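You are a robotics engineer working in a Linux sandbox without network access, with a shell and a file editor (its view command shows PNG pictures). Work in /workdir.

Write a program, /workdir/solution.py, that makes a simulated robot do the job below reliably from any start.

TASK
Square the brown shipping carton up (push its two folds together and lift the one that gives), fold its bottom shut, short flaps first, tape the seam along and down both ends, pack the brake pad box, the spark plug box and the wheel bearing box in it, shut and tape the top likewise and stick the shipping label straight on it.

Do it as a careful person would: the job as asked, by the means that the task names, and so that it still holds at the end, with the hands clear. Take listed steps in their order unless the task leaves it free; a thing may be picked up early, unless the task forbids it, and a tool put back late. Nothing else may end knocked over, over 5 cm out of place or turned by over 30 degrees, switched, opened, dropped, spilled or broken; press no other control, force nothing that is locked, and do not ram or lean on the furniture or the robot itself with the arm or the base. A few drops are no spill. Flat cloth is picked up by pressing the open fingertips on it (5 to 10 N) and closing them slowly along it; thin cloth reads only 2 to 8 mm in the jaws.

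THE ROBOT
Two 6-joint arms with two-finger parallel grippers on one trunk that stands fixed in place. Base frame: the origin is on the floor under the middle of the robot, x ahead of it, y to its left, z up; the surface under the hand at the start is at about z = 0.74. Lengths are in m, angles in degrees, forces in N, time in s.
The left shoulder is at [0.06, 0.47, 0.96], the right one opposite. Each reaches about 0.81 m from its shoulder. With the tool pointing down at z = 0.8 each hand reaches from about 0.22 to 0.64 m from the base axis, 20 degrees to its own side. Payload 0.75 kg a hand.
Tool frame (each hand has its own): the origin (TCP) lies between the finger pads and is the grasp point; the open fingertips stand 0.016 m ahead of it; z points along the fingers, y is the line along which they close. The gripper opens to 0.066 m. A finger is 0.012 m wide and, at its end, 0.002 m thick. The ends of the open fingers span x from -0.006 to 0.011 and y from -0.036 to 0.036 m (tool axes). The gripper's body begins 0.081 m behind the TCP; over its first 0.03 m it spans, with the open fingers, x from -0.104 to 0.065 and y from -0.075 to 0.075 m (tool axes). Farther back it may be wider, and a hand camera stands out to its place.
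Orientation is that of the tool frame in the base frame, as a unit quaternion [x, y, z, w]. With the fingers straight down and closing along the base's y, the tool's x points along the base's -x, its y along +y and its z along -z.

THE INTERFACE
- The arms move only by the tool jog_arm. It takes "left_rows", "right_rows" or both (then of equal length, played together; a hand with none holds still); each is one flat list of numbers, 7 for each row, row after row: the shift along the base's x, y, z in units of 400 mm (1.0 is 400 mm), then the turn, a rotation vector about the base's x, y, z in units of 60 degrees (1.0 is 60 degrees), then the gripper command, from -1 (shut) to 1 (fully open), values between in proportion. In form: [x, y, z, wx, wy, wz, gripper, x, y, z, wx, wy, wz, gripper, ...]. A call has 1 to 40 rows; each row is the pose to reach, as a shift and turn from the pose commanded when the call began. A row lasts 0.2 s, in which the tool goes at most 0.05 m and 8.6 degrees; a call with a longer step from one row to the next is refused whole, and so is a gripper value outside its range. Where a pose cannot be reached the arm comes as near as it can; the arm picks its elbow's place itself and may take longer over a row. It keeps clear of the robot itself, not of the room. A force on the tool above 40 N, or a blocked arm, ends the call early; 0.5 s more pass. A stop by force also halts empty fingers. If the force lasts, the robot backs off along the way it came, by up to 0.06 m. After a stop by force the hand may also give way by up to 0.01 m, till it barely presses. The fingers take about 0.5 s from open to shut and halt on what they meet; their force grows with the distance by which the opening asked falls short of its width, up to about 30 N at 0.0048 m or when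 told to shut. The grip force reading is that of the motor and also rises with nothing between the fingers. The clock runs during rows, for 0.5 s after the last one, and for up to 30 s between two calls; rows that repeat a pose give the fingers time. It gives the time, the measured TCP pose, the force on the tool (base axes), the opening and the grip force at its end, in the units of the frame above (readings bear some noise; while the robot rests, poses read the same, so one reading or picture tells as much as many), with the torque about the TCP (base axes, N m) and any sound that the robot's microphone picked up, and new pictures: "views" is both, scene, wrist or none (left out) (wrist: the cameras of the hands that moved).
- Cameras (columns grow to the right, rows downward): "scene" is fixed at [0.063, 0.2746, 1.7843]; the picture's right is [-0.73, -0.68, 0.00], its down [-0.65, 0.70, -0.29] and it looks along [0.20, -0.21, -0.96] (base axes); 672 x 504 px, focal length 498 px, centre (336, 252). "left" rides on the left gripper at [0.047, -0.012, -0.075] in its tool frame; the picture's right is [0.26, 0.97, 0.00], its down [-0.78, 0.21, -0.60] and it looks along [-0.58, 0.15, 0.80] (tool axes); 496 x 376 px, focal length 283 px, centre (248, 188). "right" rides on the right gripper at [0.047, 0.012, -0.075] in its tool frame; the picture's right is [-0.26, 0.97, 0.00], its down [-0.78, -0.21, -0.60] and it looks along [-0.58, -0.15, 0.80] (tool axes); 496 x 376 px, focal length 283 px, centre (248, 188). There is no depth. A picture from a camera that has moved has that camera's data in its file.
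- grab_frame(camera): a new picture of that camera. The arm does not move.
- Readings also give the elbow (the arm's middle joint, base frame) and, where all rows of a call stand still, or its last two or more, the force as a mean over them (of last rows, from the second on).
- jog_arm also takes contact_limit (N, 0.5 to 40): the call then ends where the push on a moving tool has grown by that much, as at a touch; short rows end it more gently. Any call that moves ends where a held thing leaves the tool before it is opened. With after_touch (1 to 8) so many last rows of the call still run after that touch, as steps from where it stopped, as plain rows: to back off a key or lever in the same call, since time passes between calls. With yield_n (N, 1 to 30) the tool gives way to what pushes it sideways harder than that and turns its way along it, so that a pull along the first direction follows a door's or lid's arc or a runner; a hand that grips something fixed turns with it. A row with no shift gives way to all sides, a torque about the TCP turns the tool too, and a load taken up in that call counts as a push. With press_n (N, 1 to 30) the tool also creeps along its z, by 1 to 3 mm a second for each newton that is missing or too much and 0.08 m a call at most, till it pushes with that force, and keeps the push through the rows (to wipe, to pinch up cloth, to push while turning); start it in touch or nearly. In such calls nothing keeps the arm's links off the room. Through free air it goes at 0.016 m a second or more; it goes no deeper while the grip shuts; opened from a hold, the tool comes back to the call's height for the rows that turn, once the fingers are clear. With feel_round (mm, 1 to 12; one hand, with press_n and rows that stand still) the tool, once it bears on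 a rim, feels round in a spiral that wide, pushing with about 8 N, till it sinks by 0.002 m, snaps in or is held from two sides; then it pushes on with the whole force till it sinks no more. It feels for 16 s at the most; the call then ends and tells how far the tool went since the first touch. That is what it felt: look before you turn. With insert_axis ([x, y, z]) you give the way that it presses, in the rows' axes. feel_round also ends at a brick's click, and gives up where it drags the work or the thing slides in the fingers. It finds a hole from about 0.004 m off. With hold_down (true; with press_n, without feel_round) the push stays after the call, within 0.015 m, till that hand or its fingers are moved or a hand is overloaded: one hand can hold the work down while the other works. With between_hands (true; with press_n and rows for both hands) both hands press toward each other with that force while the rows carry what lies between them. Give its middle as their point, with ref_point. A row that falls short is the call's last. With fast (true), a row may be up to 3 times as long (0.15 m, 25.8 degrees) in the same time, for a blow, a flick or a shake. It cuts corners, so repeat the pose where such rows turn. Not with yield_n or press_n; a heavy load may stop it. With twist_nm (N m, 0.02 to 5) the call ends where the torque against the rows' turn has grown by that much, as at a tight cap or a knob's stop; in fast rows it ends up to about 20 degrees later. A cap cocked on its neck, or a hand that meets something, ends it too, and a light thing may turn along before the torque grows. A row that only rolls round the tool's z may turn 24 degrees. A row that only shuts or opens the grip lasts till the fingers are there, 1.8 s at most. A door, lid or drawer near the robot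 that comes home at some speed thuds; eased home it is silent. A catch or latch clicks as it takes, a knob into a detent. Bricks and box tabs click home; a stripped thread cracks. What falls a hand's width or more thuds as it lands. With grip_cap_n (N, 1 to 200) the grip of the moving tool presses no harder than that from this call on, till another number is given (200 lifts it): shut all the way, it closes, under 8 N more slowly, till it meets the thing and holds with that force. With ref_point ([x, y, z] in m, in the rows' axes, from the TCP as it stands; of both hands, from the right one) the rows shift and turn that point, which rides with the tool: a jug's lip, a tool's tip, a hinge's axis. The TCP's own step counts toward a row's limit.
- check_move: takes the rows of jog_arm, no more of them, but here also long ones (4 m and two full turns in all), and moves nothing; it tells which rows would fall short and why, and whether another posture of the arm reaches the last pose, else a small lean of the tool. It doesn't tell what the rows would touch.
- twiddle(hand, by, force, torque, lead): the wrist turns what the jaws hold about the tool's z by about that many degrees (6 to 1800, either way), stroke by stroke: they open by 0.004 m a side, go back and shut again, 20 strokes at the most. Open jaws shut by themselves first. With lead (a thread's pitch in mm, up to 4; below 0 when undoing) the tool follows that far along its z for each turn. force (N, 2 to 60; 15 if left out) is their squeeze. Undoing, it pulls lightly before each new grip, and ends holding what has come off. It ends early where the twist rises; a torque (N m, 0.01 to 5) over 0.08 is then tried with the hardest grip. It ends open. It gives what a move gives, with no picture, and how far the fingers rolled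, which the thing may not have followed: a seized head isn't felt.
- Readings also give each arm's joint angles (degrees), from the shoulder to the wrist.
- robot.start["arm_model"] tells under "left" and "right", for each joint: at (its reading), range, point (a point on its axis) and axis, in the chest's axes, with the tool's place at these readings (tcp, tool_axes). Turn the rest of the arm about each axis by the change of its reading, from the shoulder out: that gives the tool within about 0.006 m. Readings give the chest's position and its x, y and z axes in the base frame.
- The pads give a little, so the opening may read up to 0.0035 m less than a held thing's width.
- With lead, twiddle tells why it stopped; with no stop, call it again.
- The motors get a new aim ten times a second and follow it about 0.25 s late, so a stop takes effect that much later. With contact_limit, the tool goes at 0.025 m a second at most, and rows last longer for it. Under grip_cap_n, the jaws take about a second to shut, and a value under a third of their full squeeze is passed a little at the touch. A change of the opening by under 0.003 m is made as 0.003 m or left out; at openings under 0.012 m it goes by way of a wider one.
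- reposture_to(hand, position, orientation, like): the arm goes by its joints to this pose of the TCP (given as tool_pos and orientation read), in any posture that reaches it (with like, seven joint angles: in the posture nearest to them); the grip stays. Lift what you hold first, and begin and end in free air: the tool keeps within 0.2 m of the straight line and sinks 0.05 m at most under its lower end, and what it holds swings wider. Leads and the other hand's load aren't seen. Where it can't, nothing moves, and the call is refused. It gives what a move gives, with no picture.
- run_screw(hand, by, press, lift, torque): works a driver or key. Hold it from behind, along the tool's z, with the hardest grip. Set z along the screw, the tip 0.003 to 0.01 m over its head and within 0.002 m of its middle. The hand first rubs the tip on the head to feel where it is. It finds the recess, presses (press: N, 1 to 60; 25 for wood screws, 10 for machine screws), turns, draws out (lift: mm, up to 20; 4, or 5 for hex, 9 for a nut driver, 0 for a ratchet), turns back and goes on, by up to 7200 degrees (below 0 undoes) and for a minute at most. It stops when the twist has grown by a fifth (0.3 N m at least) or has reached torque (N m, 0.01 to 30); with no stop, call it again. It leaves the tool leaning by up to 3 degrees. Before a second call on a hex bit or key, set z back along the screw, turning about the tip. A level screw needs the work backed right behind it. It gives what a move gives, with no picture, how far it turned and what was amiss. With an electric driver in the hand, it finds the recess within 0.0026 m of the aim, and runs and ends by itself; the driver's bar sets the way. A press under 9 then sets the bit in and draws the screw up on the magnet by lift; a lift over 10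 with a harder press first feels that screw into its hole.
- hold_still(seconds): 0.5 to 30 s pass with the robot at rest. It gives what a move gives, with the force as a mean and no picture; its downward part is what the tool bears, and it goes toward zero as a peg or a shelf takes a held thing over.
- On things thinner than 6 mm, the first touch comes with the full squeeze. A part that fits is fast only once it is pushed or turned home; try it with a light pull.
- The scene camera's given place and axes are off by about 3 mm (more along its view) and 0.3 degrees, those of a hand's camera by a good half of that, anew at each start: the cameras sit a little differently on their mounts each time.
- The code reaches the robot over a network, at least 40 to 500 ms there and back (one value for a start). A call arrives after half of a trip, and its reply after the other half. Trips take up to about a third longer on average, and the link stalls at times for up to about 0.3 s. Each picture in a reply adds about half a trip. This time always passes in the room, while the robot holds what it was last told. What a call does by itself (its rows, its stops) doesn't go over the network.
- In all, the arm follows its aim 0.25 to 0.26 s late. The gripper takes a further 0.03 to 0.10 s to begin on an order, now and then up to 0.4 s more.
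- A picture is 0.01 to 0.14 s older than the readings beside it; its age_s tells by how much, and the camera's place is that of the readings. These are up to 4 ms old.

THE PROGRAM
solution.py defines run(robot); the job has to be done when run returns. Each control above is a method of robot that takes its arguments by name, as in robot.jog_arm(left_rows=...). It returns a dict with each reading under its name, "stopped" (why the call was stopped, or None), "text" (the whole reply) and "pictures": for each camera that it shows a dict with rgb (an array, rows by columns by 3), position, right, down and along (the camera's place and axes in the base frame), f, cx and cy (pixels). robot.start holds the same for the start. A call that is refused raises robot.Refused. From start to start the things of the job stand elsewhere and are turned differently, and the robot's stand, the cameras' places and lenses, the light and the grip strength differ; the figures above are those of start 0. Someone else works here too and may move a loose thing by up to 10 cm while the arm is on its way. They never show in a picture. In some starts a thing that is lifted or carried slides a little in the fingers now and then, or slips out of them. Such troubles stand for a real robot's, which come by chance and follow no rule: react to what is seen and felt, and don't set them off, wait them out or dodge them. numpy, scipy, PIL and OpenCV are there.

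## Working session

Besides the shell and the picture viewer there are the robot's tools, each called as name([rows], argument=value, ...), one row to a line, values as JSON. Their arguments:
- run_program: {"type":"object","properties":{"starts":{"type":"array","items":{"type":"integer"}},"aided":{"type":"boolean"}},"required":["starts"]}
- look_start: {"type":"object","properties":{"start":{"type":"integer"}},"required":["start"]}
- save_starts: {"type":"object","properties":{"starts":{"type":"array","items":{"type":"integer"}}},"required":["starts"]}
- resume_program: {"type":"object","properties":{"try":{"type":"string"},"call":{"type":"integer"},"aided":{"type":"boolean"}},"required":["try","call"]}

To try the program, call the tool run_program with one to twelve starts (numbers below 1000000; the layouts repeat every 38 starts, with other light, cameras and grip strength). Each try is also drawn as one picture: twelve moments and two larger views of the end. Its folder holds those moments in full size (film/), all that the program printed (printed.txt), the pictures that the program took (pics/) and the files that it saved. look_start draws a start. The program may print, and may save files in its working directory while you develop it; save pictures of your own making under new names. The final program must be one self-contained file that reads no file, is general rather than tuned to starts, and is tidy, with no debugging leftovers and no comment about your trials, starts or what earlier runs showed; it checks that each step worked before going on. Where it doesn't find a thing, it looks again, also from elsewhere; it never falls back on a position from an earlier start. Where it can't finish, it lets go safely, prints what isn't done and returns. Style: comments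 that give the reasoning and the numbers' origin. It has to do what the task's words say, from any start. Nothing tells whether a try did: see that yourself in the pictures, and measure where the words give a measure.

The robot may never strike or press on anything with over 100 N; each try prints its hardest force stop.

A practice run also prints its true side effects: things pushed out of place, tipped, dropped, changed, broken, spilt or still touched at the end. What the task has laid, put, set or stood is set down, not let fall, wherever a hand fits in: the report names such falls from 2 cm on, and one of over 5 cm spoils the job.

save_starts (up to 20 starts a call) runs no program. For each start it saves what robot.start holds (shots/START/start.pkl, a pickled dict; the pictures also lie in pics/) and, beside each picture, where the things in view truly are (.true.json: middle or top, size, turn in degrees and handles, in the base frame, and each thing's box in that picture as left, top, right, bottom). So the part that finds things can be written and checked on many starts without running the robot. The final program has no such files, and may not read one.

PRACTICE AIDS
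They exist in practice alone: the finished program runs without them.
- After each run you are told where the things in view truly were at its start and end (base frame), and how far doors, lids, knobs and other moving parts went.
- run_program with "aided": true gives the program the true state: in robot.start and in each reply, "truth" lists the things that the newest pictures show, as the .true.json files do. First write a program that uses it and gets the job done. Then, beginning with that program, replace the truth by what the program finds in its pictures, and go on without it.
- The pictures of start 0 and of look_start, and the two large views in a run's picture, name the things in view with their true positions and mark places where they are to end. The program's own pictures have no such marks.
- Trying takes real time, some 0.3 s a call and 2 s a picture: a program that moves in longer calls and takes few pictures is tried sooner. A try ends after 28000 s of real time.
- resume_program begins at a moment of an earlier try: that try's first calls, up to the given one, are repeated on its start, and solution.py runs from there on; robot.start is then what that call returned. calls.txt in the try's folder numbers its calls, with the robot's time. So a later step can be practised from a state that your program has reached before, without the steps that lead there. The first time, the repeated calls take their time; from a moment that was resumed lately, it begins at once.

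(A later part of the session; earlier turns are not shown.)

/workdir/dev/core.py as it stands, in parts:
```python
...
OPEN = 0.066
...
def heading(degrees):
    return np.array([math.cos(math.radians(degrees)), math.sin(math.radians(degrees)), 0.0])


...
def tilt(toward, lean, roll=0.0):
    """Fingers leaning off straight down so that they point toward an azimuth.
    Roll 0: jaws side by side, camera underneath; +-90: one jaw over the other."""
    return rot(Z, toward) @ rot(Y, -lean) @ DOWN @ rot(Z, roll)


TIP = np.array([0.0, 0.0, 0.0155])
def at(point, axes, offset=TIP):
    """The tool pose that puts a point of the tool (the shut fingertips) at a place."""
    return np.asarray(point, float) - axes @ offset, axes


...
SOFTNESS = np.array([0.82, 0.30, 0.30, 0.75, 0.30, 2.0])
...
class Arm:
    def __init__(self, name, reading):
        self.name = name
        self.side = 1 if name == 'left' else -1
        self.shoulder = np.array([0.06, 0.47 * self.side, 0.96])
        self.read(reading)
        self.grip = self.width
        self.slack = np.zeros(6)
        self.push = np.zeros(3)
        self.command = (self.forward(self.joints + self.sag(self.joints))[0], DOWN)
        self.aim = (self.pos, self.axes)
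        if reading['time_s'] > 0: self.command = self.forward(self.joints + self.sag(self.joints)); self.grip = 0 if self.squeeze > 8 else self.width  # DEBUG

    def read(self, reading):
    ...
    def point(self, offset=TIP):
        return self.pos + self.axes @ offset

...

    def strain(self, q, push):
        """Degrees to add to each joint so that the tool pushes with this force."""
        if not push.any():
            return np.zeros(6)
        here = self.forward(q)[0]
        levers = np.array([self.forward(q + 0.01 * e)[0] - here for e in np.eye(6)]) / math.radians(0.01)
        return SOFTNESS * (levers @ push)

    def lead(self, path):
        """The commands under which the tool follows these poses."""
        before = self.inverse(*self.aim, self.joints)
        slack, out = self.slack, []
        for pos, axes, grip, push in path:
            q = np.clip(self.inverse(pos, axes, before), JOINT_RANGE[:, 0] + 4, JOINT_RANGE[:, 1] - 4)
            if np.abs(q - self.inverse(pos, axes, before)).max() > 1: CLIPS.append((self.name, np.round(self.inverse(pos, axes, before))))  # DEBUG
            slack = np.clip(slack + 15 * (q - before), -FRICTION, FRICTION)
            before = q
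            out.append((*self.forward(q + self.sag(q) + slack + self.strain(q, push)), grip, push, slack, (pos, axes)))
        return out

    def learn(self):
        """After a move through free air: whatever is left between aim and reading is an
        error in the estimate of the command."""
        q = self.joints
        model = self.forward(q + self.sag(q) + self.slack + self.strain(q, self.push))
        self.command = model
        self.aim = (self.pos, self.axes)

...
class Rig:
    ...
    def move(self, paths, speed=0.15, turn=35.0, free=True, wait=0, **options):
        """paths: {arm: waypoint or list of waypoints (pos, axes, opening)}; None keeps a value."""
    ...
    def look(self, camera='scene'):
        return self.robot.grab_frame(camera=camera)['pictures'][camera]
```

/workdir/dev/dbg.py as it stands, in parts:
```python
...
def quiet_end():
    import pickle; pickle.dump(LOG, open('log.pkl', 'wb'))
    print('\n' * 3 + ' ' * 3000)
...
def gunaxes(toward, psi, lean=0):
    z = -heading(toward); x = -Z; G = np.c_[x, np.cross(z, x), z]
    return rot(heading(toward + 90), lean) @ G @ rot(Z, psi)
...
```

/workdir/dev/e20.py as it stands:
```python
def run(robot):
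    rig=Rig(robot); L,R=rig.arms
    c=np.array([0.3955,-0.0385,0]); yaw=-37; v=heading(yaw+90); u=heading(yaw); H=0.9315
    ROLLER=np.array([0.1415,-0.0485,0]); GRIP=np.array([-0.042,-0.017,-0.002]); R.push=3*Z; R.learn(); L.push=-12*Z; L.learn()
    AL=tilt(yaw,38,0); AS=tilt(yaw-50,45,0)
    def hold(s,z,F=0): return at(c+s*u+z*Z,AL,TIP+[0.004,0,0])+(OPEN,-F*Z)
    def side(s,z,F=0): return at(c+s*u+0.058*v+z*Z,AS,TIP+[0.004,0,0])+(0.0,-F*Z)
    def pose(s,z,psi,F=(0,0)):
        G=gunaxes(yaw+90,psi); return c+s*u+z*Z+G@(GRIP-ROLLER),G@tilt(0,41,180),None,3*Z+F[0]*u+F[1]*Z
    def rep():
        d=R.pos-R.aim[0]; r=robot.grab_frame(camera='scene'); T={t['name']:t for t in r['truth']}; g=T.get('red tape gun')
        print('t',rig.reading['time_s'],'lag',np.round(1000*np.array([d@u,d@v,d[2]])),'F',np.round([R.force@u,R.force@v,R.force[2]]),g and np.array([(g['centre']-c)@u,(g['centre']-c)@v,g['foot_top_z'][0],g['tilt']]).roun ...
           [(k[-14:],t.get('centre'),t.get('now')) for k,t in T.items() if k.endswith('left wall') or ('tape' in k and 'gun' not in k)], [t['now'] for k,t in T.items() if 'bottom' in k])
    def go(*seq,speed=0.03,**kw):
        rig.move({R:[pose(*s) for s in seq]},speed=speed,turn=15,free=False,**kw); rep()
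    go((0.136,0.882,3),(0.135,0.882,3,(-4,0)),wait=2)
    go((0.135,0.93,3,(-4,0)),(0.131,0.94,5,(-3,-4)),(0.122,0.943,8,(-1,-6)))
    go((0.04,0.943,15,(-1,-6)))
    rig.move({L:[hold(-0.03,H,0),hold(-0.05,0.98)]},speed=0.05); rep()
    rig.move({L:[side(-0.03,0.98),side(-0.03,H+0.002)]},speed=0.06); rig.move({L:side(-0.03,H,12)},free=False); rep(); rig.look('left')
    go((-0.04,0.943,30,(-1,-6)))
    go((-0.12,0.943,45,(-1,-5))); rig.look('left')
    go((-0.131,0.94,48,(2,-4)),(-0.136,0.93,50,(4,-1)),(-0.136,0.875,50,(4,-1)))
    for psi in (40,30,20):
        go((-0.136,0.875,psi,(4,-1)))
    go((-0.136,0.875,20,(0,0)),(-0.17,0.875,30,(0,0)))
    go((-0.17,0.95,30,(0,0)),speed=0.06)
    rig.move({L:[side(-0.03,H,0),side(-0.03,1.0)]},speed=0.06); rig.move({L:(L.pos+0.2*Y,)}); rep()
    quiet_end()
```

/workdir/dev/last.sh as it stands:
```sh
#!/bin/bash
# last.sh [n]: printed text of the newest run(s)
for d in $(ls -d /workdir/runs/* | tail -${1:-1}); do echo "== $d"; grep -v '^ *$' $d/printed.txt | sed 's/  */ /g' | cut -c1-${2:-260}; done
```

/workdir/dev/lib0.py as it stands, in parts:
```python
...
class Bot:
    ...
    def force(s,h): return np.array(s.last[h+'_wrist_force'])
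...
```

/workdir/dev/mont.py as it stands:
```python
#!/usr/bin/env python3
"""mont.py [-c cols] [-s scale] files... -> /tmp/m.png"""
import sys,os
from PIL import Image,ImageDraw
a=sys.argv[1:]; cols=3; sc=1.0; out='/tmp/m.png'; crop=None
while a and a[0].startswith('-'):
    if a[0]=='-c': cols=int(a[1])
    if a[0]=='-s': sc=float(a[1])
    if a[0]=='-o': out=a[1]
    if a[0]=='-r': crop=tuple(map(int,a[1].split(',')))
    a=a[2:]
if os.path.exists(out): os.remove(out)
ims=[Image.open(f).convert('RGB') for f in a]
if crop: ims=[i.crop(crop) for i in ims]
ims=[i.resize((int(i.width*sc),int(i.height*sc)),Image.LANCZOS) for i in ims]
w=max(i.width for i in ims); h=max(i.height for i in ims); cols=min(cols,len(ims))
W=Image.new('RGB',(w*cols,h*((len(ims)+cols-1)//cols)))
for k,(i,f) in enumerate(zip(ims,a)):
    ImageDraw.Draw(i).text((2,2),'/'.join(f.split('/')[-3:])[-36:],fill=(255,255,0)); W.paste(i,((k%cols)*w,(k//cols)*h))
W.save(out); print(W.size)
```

resume_program(try="044_start14", call=165, aided=true)

```text
start 14: the program ran to its end; ended at 353 s after 32 calls; force stops 0; side effects: sp gun is still touched; picture: runs/045_start14/film.png
truly, at the start (base frame, m): brown shipping carton middle [0.408, 0.105, 0.742], turned -90.0 degrees; brake pad box middle [0.298, 0.289, 0.755], turned -132.0 degrees; brown shipping carton inside top [0.363, 0.105, 0.828], turned -90.0 degrees; spark plug box middle [0.37, 0.435, 0.752], turned 118.0 degrees; wheel bearing box middle [0.273, -0.29, 0.752], turned -84.0 degrees; shipping label middle [0.493, 0.355, 0.815], turned -90.0 degrees; brown shipping carton back bottom flap middle [0.314, -0.065, 0.752], turned to 0.0 degrees (shut 90.0, open 0.0); label feeder middle [0.519, 0.355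, 0.777], turned -90.0 degrees; brown shipping carton back wall middle [0.408, -0.065, 0.752], turned to 178.0 degrees (shut 90.0, open 0.0); brown shipping carton front bottom flap middle [0.314, 0.105, 0.742], turned to 0.0 degrees (shut 90.0, open 0.0); brown shipping carton left bottom flap middle [0.318, 0.14, 0.749], turned to 0.0 degrees (shut 90.0, open 0.0); brown shipping carton left wall middle [0.408, 0.14, 0.749], turned to 2.0 degrees (shut 90.0, open 0.0); brown shipping carton back top flap middle [0.502, -0.065, 0.752], turned to 0.0 degrees (shut 90.0, open 0.0); brown shipping carton front top flap middle [0.502, 0.105, 0.742], turned to 0.0 degrees (shut 90.0, open 0.0); brown shipping carton left top flap middle [0.498, 0.14, 0.749], turned to 0.0 degrees (shut 90.0, open 0.0); red tape gun middle [0.432, -0.331, 0.769], turned 10.0 degrees
truly, at the end (base frame, m): brown shipping carton middle [0.347, -0.116, 0.876], turned -36.0 degrees; brake pad box middle [0.298, 0.289, 0.755], turned -132.0 degrees; brown shipping carton inside top [0.398, -0.045, 0.921], turned -36.0 degrees; spark plug box middle [0.37, 0.435, 0.752], turned 118.0 degrees; wheel bearing box middle [0.273, -0.29, 0.752], turned -84.0 degrees; shipping label middle [0.493, 0.355, 0.815], turned -90.0 degrees; red tape gun middle [0.235, 0.078, 1.116], turned -37.0 degrees; brown shipping carton back bottom flap middle [0.427, -0.001, 0.953], turned to 53.4 degrees (shut 90.0, open 0.0); brown shipping carton back wall middle [0.447, 0.027, 0.876], turned to 89.3 degrees (shut 90.0, open 0.0); brown shipping carton left bottom flap middle [0.333, 0.002, 0.923], turned to 89.8 degrees (shut 90.0, open 0.0); brown shipping carton left wall middle [0.298, 0.027, 0.876], turned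 to 90.7 degrees (shut 90.0, open 0.0); label feeder middle [0.519, 0.355, 0.777], turned -90.0 degrees; brown shipping carton front bottom flap middle [0.368, -0.087, 0.953], turned to 53.3 degrees (shut 90.0, open 0.0); brown shipping carton back top flap middle [0.447, 0.027, 0.783], turned to -0.0 degrees (shut 90.0, open 0.0); brown shipping carton left top flap middle [0.298, 0.027, 0.787], turned to -0.0 degrees (shut 90.0, open 0.0); brown shipping carton right bottom flap middle [0.461, -0.091, 0.925], turned to 88.1 degrees (shut 90.0, open 0.0)
truly, parts that move: brown shipping carton back bottom flap turns from 90 (shut) to 0 (open) degrees: 0 at the start, 0 to 90.3 on the way, 53.4 at the end; brown shipping carton back wall turns from 90 (shut) to 0 (open) degrees: 178 at the start, 87.9 to 178 on the way, 89.3 at the end; brown shipping carton front bottom flap turns from 90 (shut) to 0 (open) degrees: 0 at the start, 0 to 90.3 on the way, 53.3 at the end; brown shipping carton left bottom flap turns from 90 (shut) to 0 (open) degrees: 0 at the start, 0 to 90 on the way, 89.8 at the end; brown shipping carton left wall turns from 90 (shut) to 0 (open) degrees: 2 at the start, 2 to 92.1 on the way, 90.7 at the end; brown shipping carton back top flap turns from 90 (shut) to 0 (open) degrees: 0 at the start, 0 to 0.5 on the way, -0 at the end; brown shipping carton front top flap turns from 90 (shut) to 0 (open) degrees: 0 at the start, 0 to 0 on the way, 0 at the end; brown shipping carton left top flap turns from 90 (shut) to 0 (open) degrees: 0 at the start, 0 to 0 on the way, -0 at the end
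```

```bash
cd /workdir; dev/last.sh; d=$(ls -d runs/* | tail -1); tail -1 $d/calls.txt; python dev/mont.py -c 3 -s 0.7 $(ls $d/pics/*.png | tail -9)
```

```text
== /workdir/runs/045_start14
t 303.1 lag [-1. -2. 2.] F [ 7. 6. -4.] [ 0.174 -0.001 0.873 87. ] [('rton left wall', [0.298, 0.035, 0.876], 87.7)] [90.0, 90.3, 90.3, 90.1]
t 307.1 lag [-4. -1. -6.] F [3. 9. 2.] [ 0.146 -0.001 0.926 86. ] [('rton left wall', [0.298, 0.035, 0.876], 87.7)] [90.0, 90.3, 90.3, 90.1]
t 311.6 lag [-6. -2. -9.] F [0. 7. 0.] [ 0.046 -0.002 0.925 87. ] [('rton left wall', [0.298, 0.035, 0.876], 87.7)] [90.0, 90.3, 90.3, 90.1]
REMARK 314.6 ['heard: rip']
t 314.6 lag [-5. -3. -8.] F [-0. 6. 0.] [ 0.046 -0.002 0.926 87. ] [('rton left wall', [0.298, 0.036, 0.876], 87.7)] [90.0, 88.8, 89.4, 89.7]
t 319.3 lag [-5. -3. -8.] F [-1. 8. 0.] [ 0.046 -0.002 0.926 87. ] [('rton left wall', [0.298, 0.036, 0.876], 87.7)] [90.0, 90.0, 88.8, 89.8]
t 324.9 lag [-5. -5. -7.] F [ 3. -6. -5.] [-0.073 -0.003 0.93 89. ] [('rton left wall', [0.298, 0.036, 0.876], 87.7)] [90.0, 90.0, 85.5]
REMARK 330.4 ['heard: snap']
t 330.4 lag [-9. -7. -5.] F [ 5. -7. -5.] [-0.197 -0.007 0.933 90. ] [('rton left wall', [0.298, 0.036, 0.876], 87.7)] [90.1, 90.0, 77.0, 89.8]
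t 334.9 lag [ 8. -1. 5.] F [-1. 0. -2.] [-0.209 0.001 0.873 92. ] [('rton left wall', [0.298, 0.036, 0.876], 87.7)] [90.3, 90.0, 53.4, 90.0]
t 337.1 lag [6. 0. 0.] F [-10. 8. -3.] [-0.186 0.002 0.869 91. ] [('rton left wall', [0.303, 0.032, 0.876], 92.1)] [90.3, 90.0, 53.7, 90.0]
t 339.2 lag [ 3. -2. 3.] F [-9. 7. -2.] [-0.163 0.002 0.872 91. ] [('rton left wall', [0.303, 0.032, 0.876], 92.1)] [90.3, 90.0, 72.3, 90.0]
t 341.4 lag [-0. -2. 6.] F [-9. 7. -0.] [-0.138 0.001 0.876 90. ] [('rton left wall', [0.303, 0.032, 0.876], 92.1)] [90.3, 90.0, 81.3, 90.0]
t 344.9 lag [ 0. -5. 7.] F [ 5. -7. -5.] [-0.199 -0.002 0.877 91. ] [('rton left wall', [0.303, 0.032, 0.876], 92.1)] [90.3, 90.0, 53.4, 90.0]
t 347.2 lag [-0. -5. 8.] F [ 5. -8. -8.] [-0.198 -0.004 0.951 91. ] [('rton left wall', [0.303, 0.032, 0.876], 92.1)] [90.3, 90.0, 53.4, 90.0]
t 352.2 lag [-1. -5. 8.] F [ 5. -7. -7.] [-0.198 -0.004 0.951 91. ] [('rton left wall', [0.298, 0.027, 0.876], 90.7)] [53.4, 89.8, 53.3, 88.1]
197 352.4 s grab_frame
(1410, 1056)
```

View /tmp/m.png

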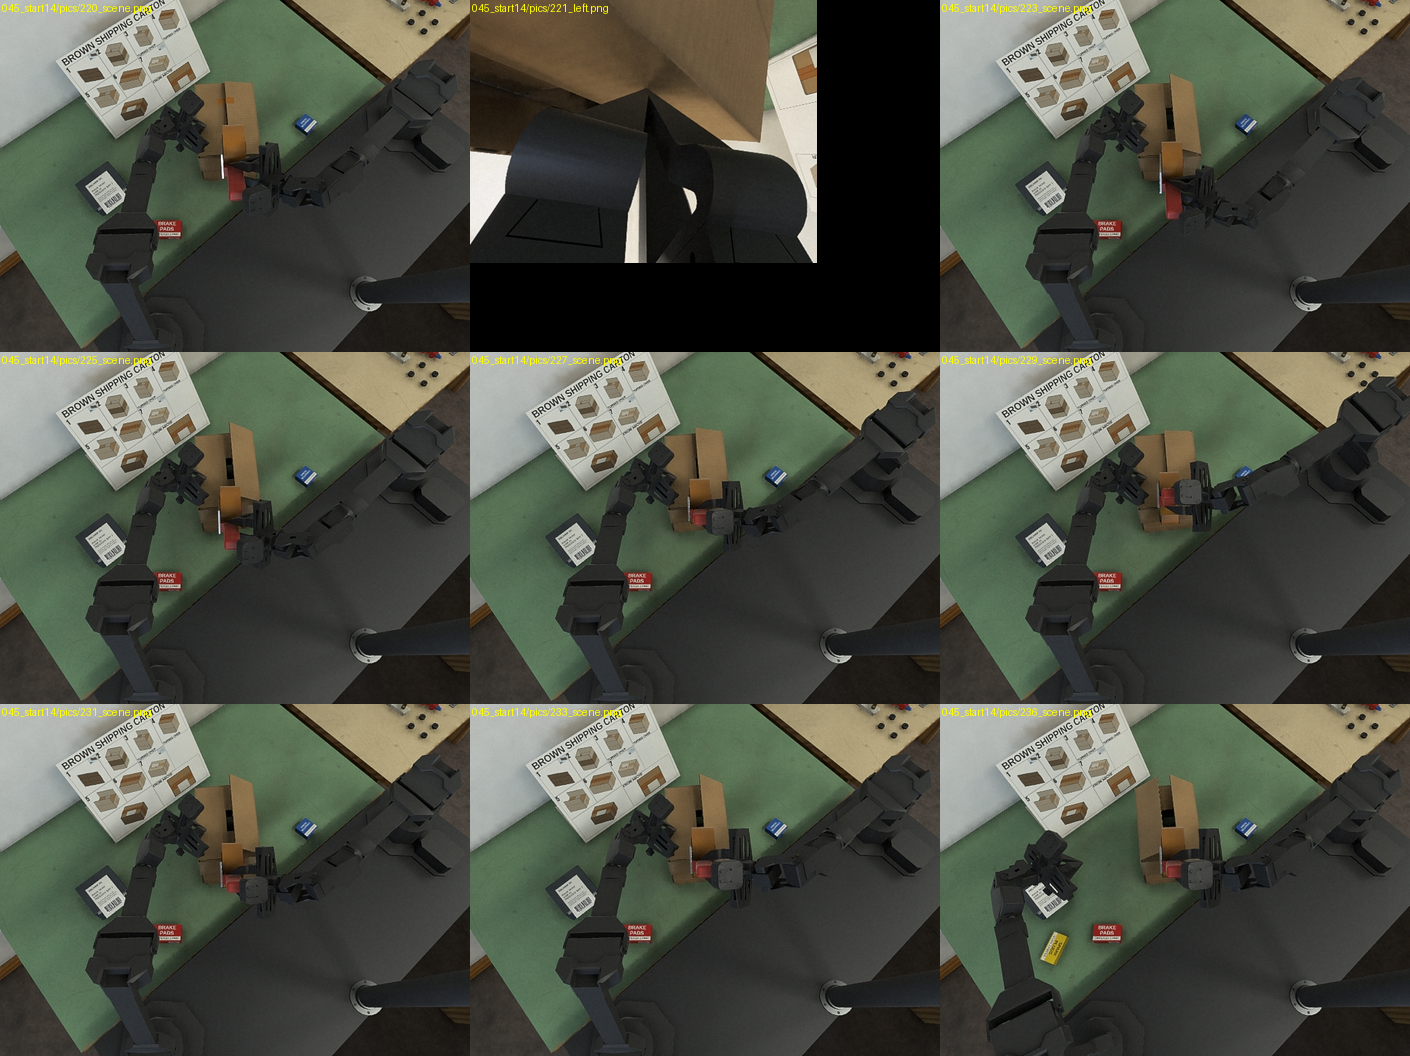

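```bash
cd /workdir; ls runs/045_start14/pics/*.png | xargs -n1 basename | tr '\n' ' '; cat dev/mont.py; python - <<'E'
from PIL import Image
import glob
fs=sorted(glob.glob('runs/045_start14/pics/*scene.png'))[4:8]+['runs/045_start14/pics/236_scene.png']
ims=[Image.open(f).crop((260,90,400,280)).resize((420,570),Image.LANCZOS) for f in fs[1:]]
m=Image.new('RGB',(420*len(ims),570))
for i,im in enumerate(ims): m.paste(im,(420*i,0))
m.save('/tmp/m.png'); print(fs)
E
```

```text
204_left.png 206_scene.png 208_scene.png 210_scene.png 212_scene.png 215_scene.png 216_left.png 218_scene.png 220_scene.png 221_left.png 223_scene.png 225_scene.png 227_scene.png 229_scene.png 231_scene.png 233_scene.png 236_scene.png #!/usr/bin/env python3
"""mont.py [-c cols] [-s scale] files... -> /tmp/m.png"""
import sys,os
from PIL import Image,ImageDraw
a=sys.argv[1:]; cols=3; sc=1.0; out='/tmp/m.png'; crop=None
while a and a[0].startswith('-'):
    if a[0]=='-c': cols=int(a[1])
    if a[0]=='-s': sc=float(a[1])
    if a[0]=='-o': out=a[1]
    if a[0]=='-r': crop=tuple(map(int,a[1].split(',')))
    a=a[2:]
if os.path.exists(out): os.remove(out)
ims=[Image.open(f).convert('RGB') for f in a]
if crop: ims=[i.crop(crop) for i in ims]
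ims=[i.resize((int(i.width*sc),int(i.height*sc)),Image.LANCZOS) for i in ims]
w=max(i.width for i in ims); h=max(i.height for i in ims); cols=min(cols,len(ims))
W=Image.new('RGB',(w*cols,h*((len(ims)+cols-1)//cols)))
for k,(i,f) in enumerate(zip(ims,a)):
    ImageDraw.Draw(i).text((2,2),'/'.join(f.split('/')[-3:])[-36:],fill=(255,255,0)); W.paste(i,((k%cols)*w,(k//cols)*h))
W.save(out); print(W.size)
['runs/045_start14/pics/215_scene.png', 'runs/045_start14/pics/218_scene.png', 'runs/045_start14/pics/220_scene.png', 'runs/045_start14/pics/223_scene.png', 'runs/045_start14/pics/236_scene.png']
```

View /tmp/m.png

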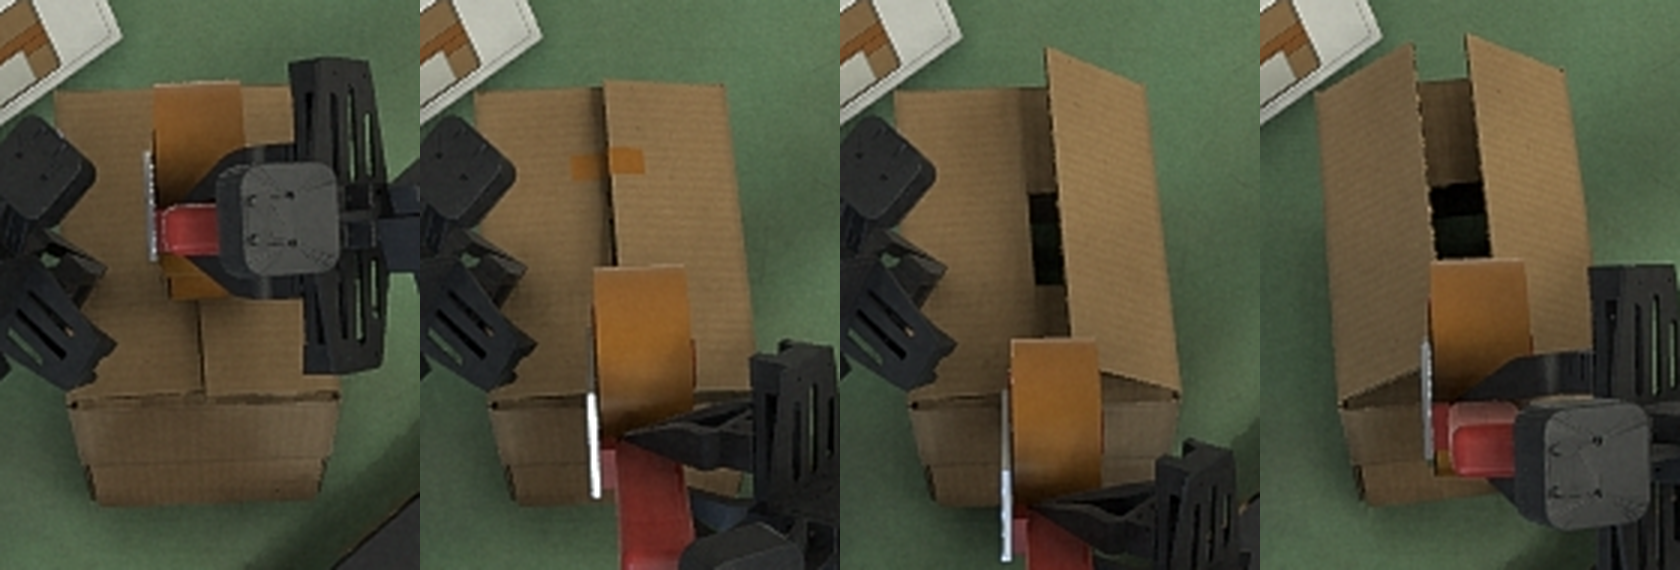

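```bash
cd /workdir; python - <<'E'
s=open('dev/e20.py').read()
a=s.index("    go((0.136,0.882,3)")
s=s[:a]+'''    rig.move({L:hold(-0.03,H,18)},free=False)
    go((0.135,0.882,3),(0.134,0.882,3,(-3,0)),wait=2)
    go((0.134,0.882,3,(-5,0)),wait=2)
    go((0.134,0.882,3,(-7,0)),wait=2)
    go((0.134,0.922,3,(-7,0)),(0.130,0.931,5,(-5,-7)),(0.121,0.934,8,(-1,-11)))
    go((0.04,0.934,15,(-1,-11)))
    rig.move({L:[hold(-0.03,H,0),hold(-0.05,0.98)]},speed=0.05); rep()
    rig.move({L:[side(-0.03,0.98),side(-0.03,H+0.002)]},speed=0.06); rig.move({L:side(-0.03,H,16)},free=False); rep(); rig.look('left')
    go((-0.04,0.935,30,(-1,-11)))
    go((-0.118,0.937,45,(-1,-11))); rig.look('left')
    go((-0.127,0.934,48,(4,-7)),(-0.130,0.925,50,(6,-1)),(-0.130,0.872,50,(6,-1)))
    for psi in (40,30,20):
        go((-0.130,0.872,psi,(5,-1)))
    go((-0.136,0.875,20,(0,0)),(-0.17,0.875,30,(0,0)))
    go((-0.17,0.95,30,(0,0)),speed=0.06)
    rig.move({L:[side(-0.03,H,0),side(-0.03,1.0)]},speed=0.06); rig.move({L:(L.pos+0.2*Y,),R:(R.pos-0.15*v,)}); rep()
    quiet_end()
'''
open('dev/e20.py','w').write(s)
E
cat dev/core.py dev/dbg.py dev/e20.py > solution.py
```

```text
(no output)
```

resume_program(try="044_start14", call=165, aided=true)

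```text
start 14: the program ran to its end; ended at 358 s after 37 calls; force stops 0; side effects: sp gun is still touched; picture: runs/046_start14/film.png
truly, at the start (base frame, m): brown shipping carton middle [0.408, 0.105, 0.742], turned -90.0 degrees; brake pad box middle [0.298, 0.289, 0.755], turned -132.0 degrees; brown shipping carton inside top [0.363, 0.105, 0.828], turned -90.0 degrees; spark plug box middle [0.37, 0.435, 0.752], turned 118.0 degrees; wheel bearing box middle [0.273, -0.29, 0.752], turned -84.0 degrees; shipping label middle [0.493, 0.355, 0.815], turned -90.0 degrees; brown shipping carton back bottom flap middle [0.314, -0.065, 0.752], turned to 0.0 degrees (shut 90.0, open 0.0); label feeder middle [0.519, 0.355, 0.777], turned -90.0 degrees; brown shipping carton back wall middle [0.408, -0.065, 0.752], turned to 178.0 degrees (shut 90.0, open 0.0); brown shipping carton front bottom flap middle [0.314, 0.105, 0.742], turned to 0.0 degrees (shut 90.0, open 0.0); brown shipping carton left bottom flap middle [0.318, 0.14, 0.749], turned to 0.0 degrees (shut 90.0, open 0.0); brown shipping carton left wall middle [0.408, 0.14, 0.749], turned to 2.0 degrees (shut 90.0, open 0.0); brown shipping carton back top flap middle [0.502, -0.065, 0.752], turned to 0.0 degrees (shut 90.0, open 0.0); brown shipping carton front top flap middle [0.502, 0.105, 0.742], turned to 0.0 degrees (shut 90.0, open 0.0); brown shipping carton left top flap middle [0.498, 0.14, 0.749], turned to 0.0 degrees (shut 90.0, open 0.0); red tape gun middle [0.432, -0.331, 0.769], turned 10.0 degrees
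truly, at the end (base frame, m): brown shipping carton middle [0.358, -0.05, 0.876], turned -61.0 degrees; brake pad box middle [0.298, 0.289, 0.755], turned -132.0 degrees; brown shipping carton inside top [0.434, -0.008, 0.921], turned -61.0 degrees; spark plug box middle [0.37, 0.435, 0.752], turned 118.0 degrees; wheel bearing box middle [0.273, -0.29, 0.752], turned -84.0 degrees; shipping label middle [0.493, 0.355, 0.815], turned -90.0 degrees; red tape gun middle [0.139, -0.053, 1.121], turned -77.0 degrees; brown shipping carton left bottom flap middle [0.397, 0.057, 0.923], turned to 89.7 degrees (shut 90.0, open 0.0); brown shipping carton left wall middle [0.377, 0.096, 0.876], turned to 87.7 degrees (shut 90.0, open 0.0); brown shipping carton back bottom flap middle [0.483, 0.011, 0.953], turned to 53.4 degrees (shut 90.0, open 0.0); brown shipping carton front bottom flap middle [0.389, -0.033, 0.953], turned to 53.4 degrees (shut 90.0, open 0.0); brown shipping carton left top flap middle [0.377, 0.096, 0.787], turned to -0.0 degrees (shut 90.0, open 0.0); label feeder middle [0.519, 0.355, 0.777], turned -90.0 degrees; brown shipping carton right bottom flap middle [0.475, -0.079, 0.924], turned to 89.6 degrees (shut 90.0, open 0.0); brown shipping carton back top flap middle [0.513, 0.028, 0.783], turned to 1.0 degrees (shut 90.0, open 0.0); brown shipping carton front top flap middle [0.359, -0.05, 0.783], turned to 0.5 degrees (shut 90.0, open 0.0)
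truly, parts that move: brown shipping carton back bottom flap turns from 90 (shut) to 0 (open) degrees: 0 at the start, 0 to 90.3 on the way, 53.4 at the end; brown shipping carton back wall turns from 90 (shut) to 0 (open) degrees: 178 at the start, 90.3 to 178 on the way, 90.5 at the end; brown shipping carton front bottom flap turns from 90 (shut) to 0 (open) degrees: 0 at the start, 0 to 90.3 on the way, 53.4 at the end; brown shipping carton left bottom flap turns from 90 (shut) to 0 (open) degrees: 0 at the start, 0 to 90 on the way, 89.7 at the end; brown shipping carton left wall turns from 90 (shut) to 0 (open) degrees: 2 at the start, 2 to 89.7 on the way, 87.7 at the end; brown shipping carton back top flap turns from 90 (shut) to 0 (open) degrees: 0 at the start, 0 to 1 on the way, 1 at the end; brown shipping carton front top flap turns from 90 (shut) to 0 (open) degrees: 0 at the start, 0 to 1.4 on the way, 0.5 at the end; brown shipping carton left top flap turns from 90 (shut) to 0 (open) degrees: 0 at the start, 0 to 0 on the way, -0 at the end
```

```bash
cd /workdir; dev/last.sh; d=$(ls -d runs/* | tail -1); tail -1 $d/calls.txt; python dev/mont.py -c 5 -s 1.8 -r 250,90,410,310 $(ls $d/pics/*scene.png | tail -10)
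```

```text
== /workdir/runs/046_start14
t 304.0 lag [ 1. -2. 3.] F [ 5. 9. -3.] [ 0.174 -0.001 0.874 87. ] [('rton left wall', [0.298, 0.035, 0.876], 87.7)] [90.0, 90.3, 90.3, 90.1]
t 305.6 lag [-3. -2. 3.] F [ 7. 9. -2.] [ 0.171 -0.001 0.873 87. ] [('rton left wall', [0.298, 0.035, 0.876], 87.7)] [90.0, 90.3, 90.3, 90.1]
REMARK 307.1 ['heard: rip']
t 307.1 lag [-10. 0. 3.] F [ 8. 8. -3.] [ 0.166 0.002 0.872 87. ] [('rton left wall', [0.298, 0.035, 0.876], 87.7)] [90.0, 90.3, 90.3, 90.1]
REMARK 310.9 ['heard: rip']
t 310.9 lag [ 5. -3. -28.] F [ 5. 9. -2.] [ 0.156 -0.005 0.893 84. ] [('rton left wall', [0.298, 0.035, 0.876], 87.7)] [90.0, 90.3, 90.3, 90.1]
t 315.4 lag [ 32. -7. -19.] F [7. 3. 2.] [ 0.08 -0.008 0.92 75. ] [('rton left wall', [0.298, 0.035, 0.876], 87.7)] [90.0, 90.3, 90.3, 90.1]
t 318.8 lag [ -2. -5. -10.] F [1. 0. 2.] [ 0.056 -0.006 0.92 75. ] [('rton left wall', [0.298, 0.035, 0.876], 87.8)] [90.0, 54.3, 90.3, 90.0]
REMARK 322.4 ['heard: snap', 'stopped in row 12 (left hand): the held thing left the tool; the commanded pose is now the measured one']
t 324.3 lag [ -6. -6. -13.] F [ 1. 0. -2.] [ 0.044 -0.018 0.922 61. ] [('rton left wall', [0.374, 0.098, 0.876], 89.5)] [89.8, 88.7, 54.1, 89.7]
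t 329.9 lag [ -6. -6. -22.] F [ 3. -6. -6.] [-0.076 -0.016 0.914 65. ] [('rton left wall', [0.374, 0.098, 0.876], 89.5)] [89.8, 88.8, 54.3, 89.7]
t 335.1 lag [ -7. -7. -23.] F [ 6. -7. -7.] [-0.194 -0.017 0.915 70. ] [('rton left wall', [0.374, 0.098, 0.876], 89.5)] [89.8, 88.9, 54.3, 89.7]
t 339.5 lag [25. 4. 6.] F [-1. 1. -1.] [-0.189 -0.007 0.873 75. ] [('rton left wall', [0.374, 0.098, 0.876], 89.5)] [89.8, 89.0, 54.3, 89.7]
t 341.6 lag [24. 4. -1.] F [-5. 8. -4.] [-0.165 -0.006 0.868 71. ] [('rton left wall', [0.374, 0.098, 0.876], 89.5)] [89.8, 89.0, 54.4, 89.7]
t 343.8 lag [23. 3. -1.] F [-6. 9. -3.] [-0.138 -0.007 0.871 68. ] [('rton left wall', [0.374, 0.098, 0.876], 89.5)] [89.8, 89.1, 54.4, 89.7]
t 345.9 lag [24. 2. -1.] F [-4. 7. -4.] [-0.11 -0.008 0.872 66. ] [('rton left wall', [0.374, 0.098, 0.876], 89.5)] [89.8, 89.1, 54.4, 89.7]
t 349.4 lag [-0. -6. 8.] F [ 6. -7. -6.] [-0.201 -0.015 0.883 68. ] [('rton left wall', [0.374, 0.098, 0.876], 89.5)] [89.8, 89.1, 54.4, 89.7]
t 351.8 lag [-0. -5. 8.] F [ 6. -9. -8.] [-0.199 -0.016 0.957 69. ] [('rton left wall', [0.374, 0.098, 0.876], 89.5)] [89.8, 89.2, 54.4, 89.7]
t 357.2 lag [0. 0. 0.] F [-5. 5. -2.] [-0.196 -0.166 0.956 73. ] [('rton left wall', [0.377, 0.096, 0.876], 87.7)] [89.7, 53.4, 53.4, 89.6]
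202 357.4 s grab_frame
(1440, 792)
```

View /tmp/m.png

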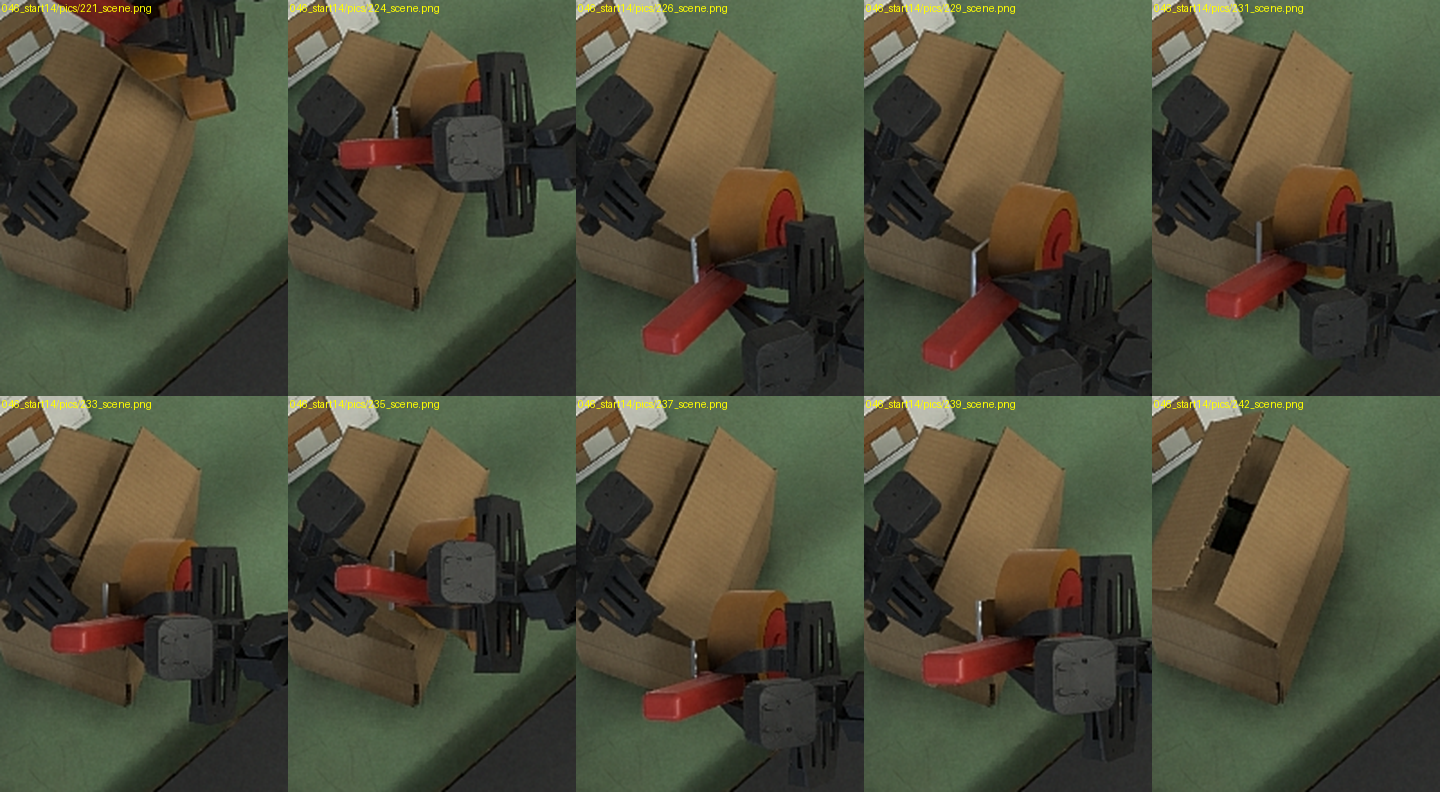

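```bash
cd /workdir
python - <<'E'
s=open('dev/core.py').read()
a=s.index('    def strain'); b=s.index('    def lead')
s=s[:a]+'''    def strain(self, q, push):
        """Degrees to add to each joint so that the hand bears its load and pushes with this force."""
        if not (push.any() or self.load):
            return np.zeros(6)
        return SOFTNESS * (self.levers(q, self.contact) @ push + self.levers(q, self.load_at) @ (self.load * Z))

    def levers(self, q, offset):
        """Metres that a point of the tool moves for a radian of each joint."""
        places = np.array([pos + axes @ offset for pos, axes in map(self.forward, q + 0.01 * np.eye(7, 6, -1))])
        return (places[1:] - places[0]) / math.radians(0.01)

'''+s[b:]
s=s.replace("        self.push = np.zeros(3)\n        self.command = (self.f","        self.push = np.zeros(3)\n        self.contact = self.load_at = np.zeros(3)\n        self.load = 0.0\n        self.command = (self.f")
open('dev/core.py','w').write(s)
E
cat > dev/tapelib.py <<'E'
ROLLER=np.array([0.1415,-0.0485,0]); GRIP=np.array([-0.042,-0.017,-0.002]); SEAT=tilt(0,41,180)
def tapetools(rig,c,yaw,H):
    L,R=rig.arms; robot=rig.robot; v=heading(yaw+90); u=heading(yaw)
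    R.contact=SEAT.T@(ROLLER-GRIP); R.load=3.3; R.load_at=SEAT.T@(np.array([0.03,0,0])-GRIP)
    AL=tilt(yaw,38,0); AS=tilt(yaw-50,45,0)
    def hold(s,z,F=0): return at(c+s*u+z*Z,AL,TIP+[0.004,0,0])+(OPEN,-F*Z)
    def side(s,z,F=0): return at(c+s*u+0.058*v+z*Z,AS,TIP+[0.004,0,0])+(0.0,-F*Z)
    def pose(s,z,psi,F=(0,0),dv=0):
        G=gunaxes(yaw+90,psi); return c+s*u+dv*v+z*Z+G@(GRIP-ROLLER),G@SEAT,None,F[0]*u+F[1]*Z
    def rep():
        p=R.point(R.contact)-c; d=R.point(R.contact)-R.aim[0]-R.aim[1]@R.contact
        r=robot.grab_frame(camera='scene'); T={t['name']:t for t in r['truth']}; g=T.get('red tape gun')
        G=R.axes@SEAT.T
        print('t',rig.reading['time_s'],'rol',np.round(1000*np.array([p@u,p@v,p[2]])),'lag',np.round(1000*np.array([d@u,d@v,d[2]])),'F',np.round([R.force@u,R.force@v,R.force[2]]),'psi',round(math.degrees(math.atan2(G[:,0]@u,-G[2,0]))),
           g and np.array([1000*(g['centre']-c)@u,1000*(g['centre']-c)@v,1000*g['foot_top_z'][0],g['tilt']]).round(),
           [(t.get('centre')[:2],t.get('now')) for k,t in T.items() if k.endswith('left wall')], [round(t['now']) for k,t in sorted(T.items()) if 'bottom' in k])
    def go(*seq,speed=0.03,**kw):
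        rig.move({R:[pose(*s) for s in seq]},speed=speed,turn=15,free=False,**kw); rep()
    return hold,side,pose,rep,go
E
cat > dev/e20.py <<'E'
def run(robot):
    rig=Rig(robot); L,R=rig.arms
    c=np.array([0.3955,-0.0385,0]); yaw=-37; v=heading(yaw+90); u=heading(yaw); H=0.9315
    hold,side,pose,rep,go=tapetools(rig,c,yaw,H); R.learn(); L.push=-12*Z; L.learn()
    rig.move({L:hold(-0.03,H,18)},free=False)
    go((0.140,0.882,0),(0.135,0.882,0,(-2,0)),wait=2)
    for F in (3,4,5,6): go((0.135,0.882,0,(-F,0)),wait=2)
    for z in (0.895,0.91,0.925,0.935,0.945): go((0.135,z,0,(-6,0)))
    go((0.12,0.947,3,(-3,0)))
    go((0.11,0.94,5,(-3,-8)))
    go((0.08,0.938,10,(-3,-10)))
    go((0.04,0.938,15,(-3,-10)))
    quiet_end()
E
cat dev/core.py dev/dbg.py dev/tapelib.py dev/e20.py > solution.py
```

```text
(no output)
```

resume_program(try="044_start14", call=165, aided=true)

```text
start 14: the program ran to its end; ended at 326 s after 29 calls; force stops 0; side effects: sp carton back bottom is still touched; sp carton front bottom is still touched; sp gun is still touched; picture: runs/047_start14/film.png
truly, at the start (base frame, m): brown shipping carton middle [0.408, 0.105, 0.742], turned -90.0 degrees; brake pad box middle [0.298, 0.289, 0.755], turned -132.0 degrees; brown shipping carton inside top [0.363, 0.105, 0.828], turned -90.0 degrees; spark plug box middle [0.37, 0.435, 0.752], turned 118.0 degrees; wheel bearing box middle [0.273, -0.29, 0.752], turned -84.0 degrees; shipping label middle [0.493, 0.355, 0.815], turned -90.0 degrees; brown shipping carton back bottom flap middle [0.314, -0.065, 0.752], turned to 0.0 degrees (shut 90.0, open 0.0); label feeder middle [0.519, 0.355, 0.777], turned -90.0 degrees; brown shipping carton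 back wall middle [0.408, -0.065, 0.752], turned to 178.0 degrees (shut 90.0, open 0.0); brown shipping carton front bottom flap middle [0.314, 0.105, 0.742], turned to 0.0 degrees (shut 90.0, open 0.0); brown shipping carton left bottom flap middle [0.318, 0.14, 0.749], turned to 0.0 degrees (shut 90.0, open 0.0); brown shipping carton left wall middle [0.408, 0.14, 0.749], turned to 2.0 degrees (shut 90.0, open 0.0); brown shipping carton back top flap middle [0.502, -0.065, 0.752], turned to 0.0 degrees (shut 90.0, open 0.0); brown shipping carton front top flap middle [0.502, 0.105, 0.742], turned to 0.0 degrees (shut 90.0, open 0.0); brown shipping carton left top flap middle [0.498, 0.14, 0.749], turned to 0.0 degrees (shut 90.0, open 0.0); red tape gun middle [0.432, -0.331, 0.769], turned 10.0 degrees
truly, at the end (base frame, m): brown shipping carton middle [0.341, -0.106, 0.876], turned -37.0 degrees; brown shipping carton inside top [0.393, -0.037, 0.921], turned -37.0 degrees; spark plug box middle [0.37, 0.435, 0.752], turned 118.0 degrees; wheel bearing box middle [0.273, -0.29, 0.752], turned -84.0 degrees; shipping label middle [0.493, 0.355, 0.815], turned -90.0 degrees; brown shipping carton left bottom flap middle [0.332, 0.007, 0.923], turned to 90.1 degrees (shut 90.0, open 0.0); brown shipping carton front bottom flap middle [0.367, -0.072, 0.927], turned to 90.3 degrees (shut 90.0, open 0.0); brown shipping carton back bottom flap middle [0.424, -0.006, 0.927], turned to 90.3 degrees (shut 90.0, open 0.0); red tape gun middle [0.427, -0.064, 1.09], turned -44.0 degrees; brown shipping carton left wall middle [0.298, 0.035, 0.876], turned to 87.7 degrees (shut 90.0, open 0.0); brown shipping carton back wall middle [0.45, 0.029, 0.876], turned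 to 92.3 degrees (shut 90.0, open 0.0); brown shipping carton right bottom flap middle [0.459, -0.085, 0.923], turned to 90.0 degrees (shut 90.0, open 0.0); brown shipping carton right wall middle [0.493, -0.112, 0.876], turned to 87.7 degrees (shut 90.0, open 0.0); brown shipping carton left top flap middle [0.298, 0.035, 0.786], turned to -0.0 degrees (shut 90.0, open 0.0); leaflet middle [0.762, 0.02, 0.873], turned -90.0 degrees; label feeder middle [0.519, 0.355, 0.777], turned -90.0 degrees
truly, parts that move: brown shipping carton back bottom flap turns from 90 (shut) to 0 (open) degrees: 0 at the start, 0 to 90.3 on the way, 90.3 at the end; brown shipping carton back wall turns from 90 (shut) to 0 (open) degrees: 178 at the start, 92.3 to 178 on the way, 92.3 at the end; brown shipping carton front bottom flap turns from 90 (shut) to 0 (open) degrees: 0 at the start, 0 to 90.3 on the way, 90.3 at the end; brown shipping carton left bottom flap turns from 90 (shut) to 0 (open) degrees: 0 at the start, 0 to 90.1 on the way, 90.1 at the end; brown shipping carton left wall turns from 90 (shut) to 0 (open) degrees: 2 at the start, 2 to 87.7 on the way, 87.7 at the end; brown shipping carton back top flap turns from 90 (shut) to 0 (open) degrees: 0 at the start, 0 to 0 on the way, 0 at the end; brown shipping carton front top flap turns from 90 (shut) to 0 (open) degrees: 0 at the start, 0 to 0 on the way, 0 at the end; brown shipping carton left top flap turns from 90 (shut) to 0 (open) degrees: 0 at the start, 0 to 0 on the way, -0 at the end
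```

```bash
cd /workdir; dev/last.sh; d=$(ls -d runs/* | tail -1); tail -1 $d/calls.txt
```

```text
== /workdir/runs/047_start14
t 303.6 rol [139. -2. 884.] lag [ 4. -2. 2.] F [ 6. 9. -3.] psi 0 [184. -2. 874. 87.] [([0.298, 0.035], 87.7)] [90, 90, 90, 90]
t 305.2 rol [138. -2. 883.] lag [ 3. -2. 1.] F [ 8. 9. -2.] psi 0 [183. -1. 874. 87.] [([0.298, 0.035], 87.7)] [90, 90, 90, 90]
t 306.7 rol [135. -2. 883.] lag [-0. -2. 1.] F [ 8. 6. -4.] psi 0 [182. -1. 873. 87.] [([0.298, 0.035], 87.7)] [90, 90, 90, 90]
t 308.2 rol [132. -2. 883.] lag [-3. -2. 1.] F [ 6. 4. -5.] psi 0 [180. -2. 871. 87.] [([0.298, 0.035], 87.7)] [90, 90, 90, 90]
t 309.8 rol [129. -1. 883.] lag [-6. -1. 1.] F [ 9. 9. -2.] psi 0 [178. -1. 870. 87.] [([0.298, 0.035], 87.7)] [90, 90, 90, 90]
REMARK 311.4 ['heard: rip']
t 311.4 rol [125. -1. 896.] lag [-10. -1. 1.] F [ 5. 0. -8.] psi -1 [175. 1. 883. 87.] [([0.298, 0.035], 87.7)] [90, 90, 90, 90]
REMARK 312.9 ['heard: rip']
t 312.9 rol [124. -1. 910.] lag [-11. -1. 0.] F [ 5. 1. -8.] psi -1 [175. 1. 897. 87.] [([0.298, 0.035], 87.7)] [90, 90, 90, 90]
t 314.4 rol [123. -0. 924.] lag [-12. -0. -1.] F [ 6. 1. -8.] psi -1 [175. 1. 910. 87.] [([0.298, 0.035], 87.7)] [90, 90, 90, 90]
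t 315.8 rol [114. 4. 938.] lag [-21. 4. 3.] F [ 2. -3. -5.] psi -1 [168. 3. 924. 88.] [([0.298, 0.035], 87.7)] [90, 90, 90, 90]
t 317.1 rol [ 95. 5. 946.] lag [-40. 5. 1.] F [-1. -4. -8.] psi -3 [149. 7. 930. 88.] [([0.298, 0.035], 87.7)] [90, 90, 90, 90]
t 319.0 rol [101. 1. 950.] lag [-19. 1. 3.] F [ 3. 8. -2.] psi 2 [146. 2. 939. 88.] [([0.298, 0.035], 87.7)] [90, 90, 90, 90]
REMARK 320.5 ['heard: rip']
t 320.5 rol [ 95. -1. 938.] lag [-15. -1. -2.] F [3. 7. 5.] psi 4 [134. 1. 927. 88.] [([0.298, 0.035], 87.7)] [90, 90, 90, 90]
REMARK 323.1 ['heard: rip']
t 323.1 rol [ 67. -2. 937.] lag [-13. -2. -1.] F [3. 6. 6.] psi 9 [ 93. -1. 926. 88.] [([0.298, 0.035], 87.7)] [90, 90, 90, 90]
REMARK 326.0 ['heard: rip, rip']
t 326.0 rol [ 27. -3. 936.] lag [-13. -3. -2.] F [2. 6. 5.] psi 14 [ 41. -1. 925. 88.] [([0.298, 0.035], 87.7)] [90, 90, 90, 90]
194 326.2 s grab_frame
```

```bash
cd /workdir; cat > dev/e21.py <<'E'
def run(robot):
    rig=Rig(robot); L,R=rig.arms
    c=np.array([0.3955,-0.0385,0]); yaw=-37; v=heading(yaw+90); u=heading(yaw); H=0.9315
    hold,side,pose,rep,go=tapetools(rig,c,yaw,H); R.push=-u-9*Z; R.learn(); L.push=-17*Z; L.learn()
    rig.move({L:[hold(-0.03,H,0),hold(-0.05,0.98)]},speed=0.05); rep()
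    rig.move({L:[side(-0.03,0.98),side(-0.03,H+0.002)]},speed=0.06); rig.move({L:side(-0.03,H,16)},free=False); rep()
    go((-0.04,0.937,30,(-1,-10)))
    go((-0.08,0.937,38,(-1,-10)))
    go((-0.115,0.937,45,(-1,-9)))
    go((-0.125,0.937,48,(0,-5)))
    go((-0.135,0.93,50,(1,-2)))
    go((-0.136,0.92,50,(5,-1)))
    go((-0.136,0.90,50,(6,-1)))
    go((-0.136,0.87,50,(6,-1)))
    for psi in (40,30,20):
        go((-0.136,0.87,psi,(5,-1)))
    go((-0.136,0.87,20,(0,0)),(-0.17,0.875,30,(0,0)))
    go((-0.17,0.95,30,(0,0)),speed=0.06)
    rig.move({L:[side(-0.03,H,0),side(-0.03,1.0)]},speed=0.06); rig.move({L:(L.pos+0.2*Y,),R:(R.pos-0.15*v,)}); rep()
    quiet_end()
E
cat dev/core.py dev/dbg.py dev/tapelib.py dev/e21.py > solution.py
```

```text
(no output)
```

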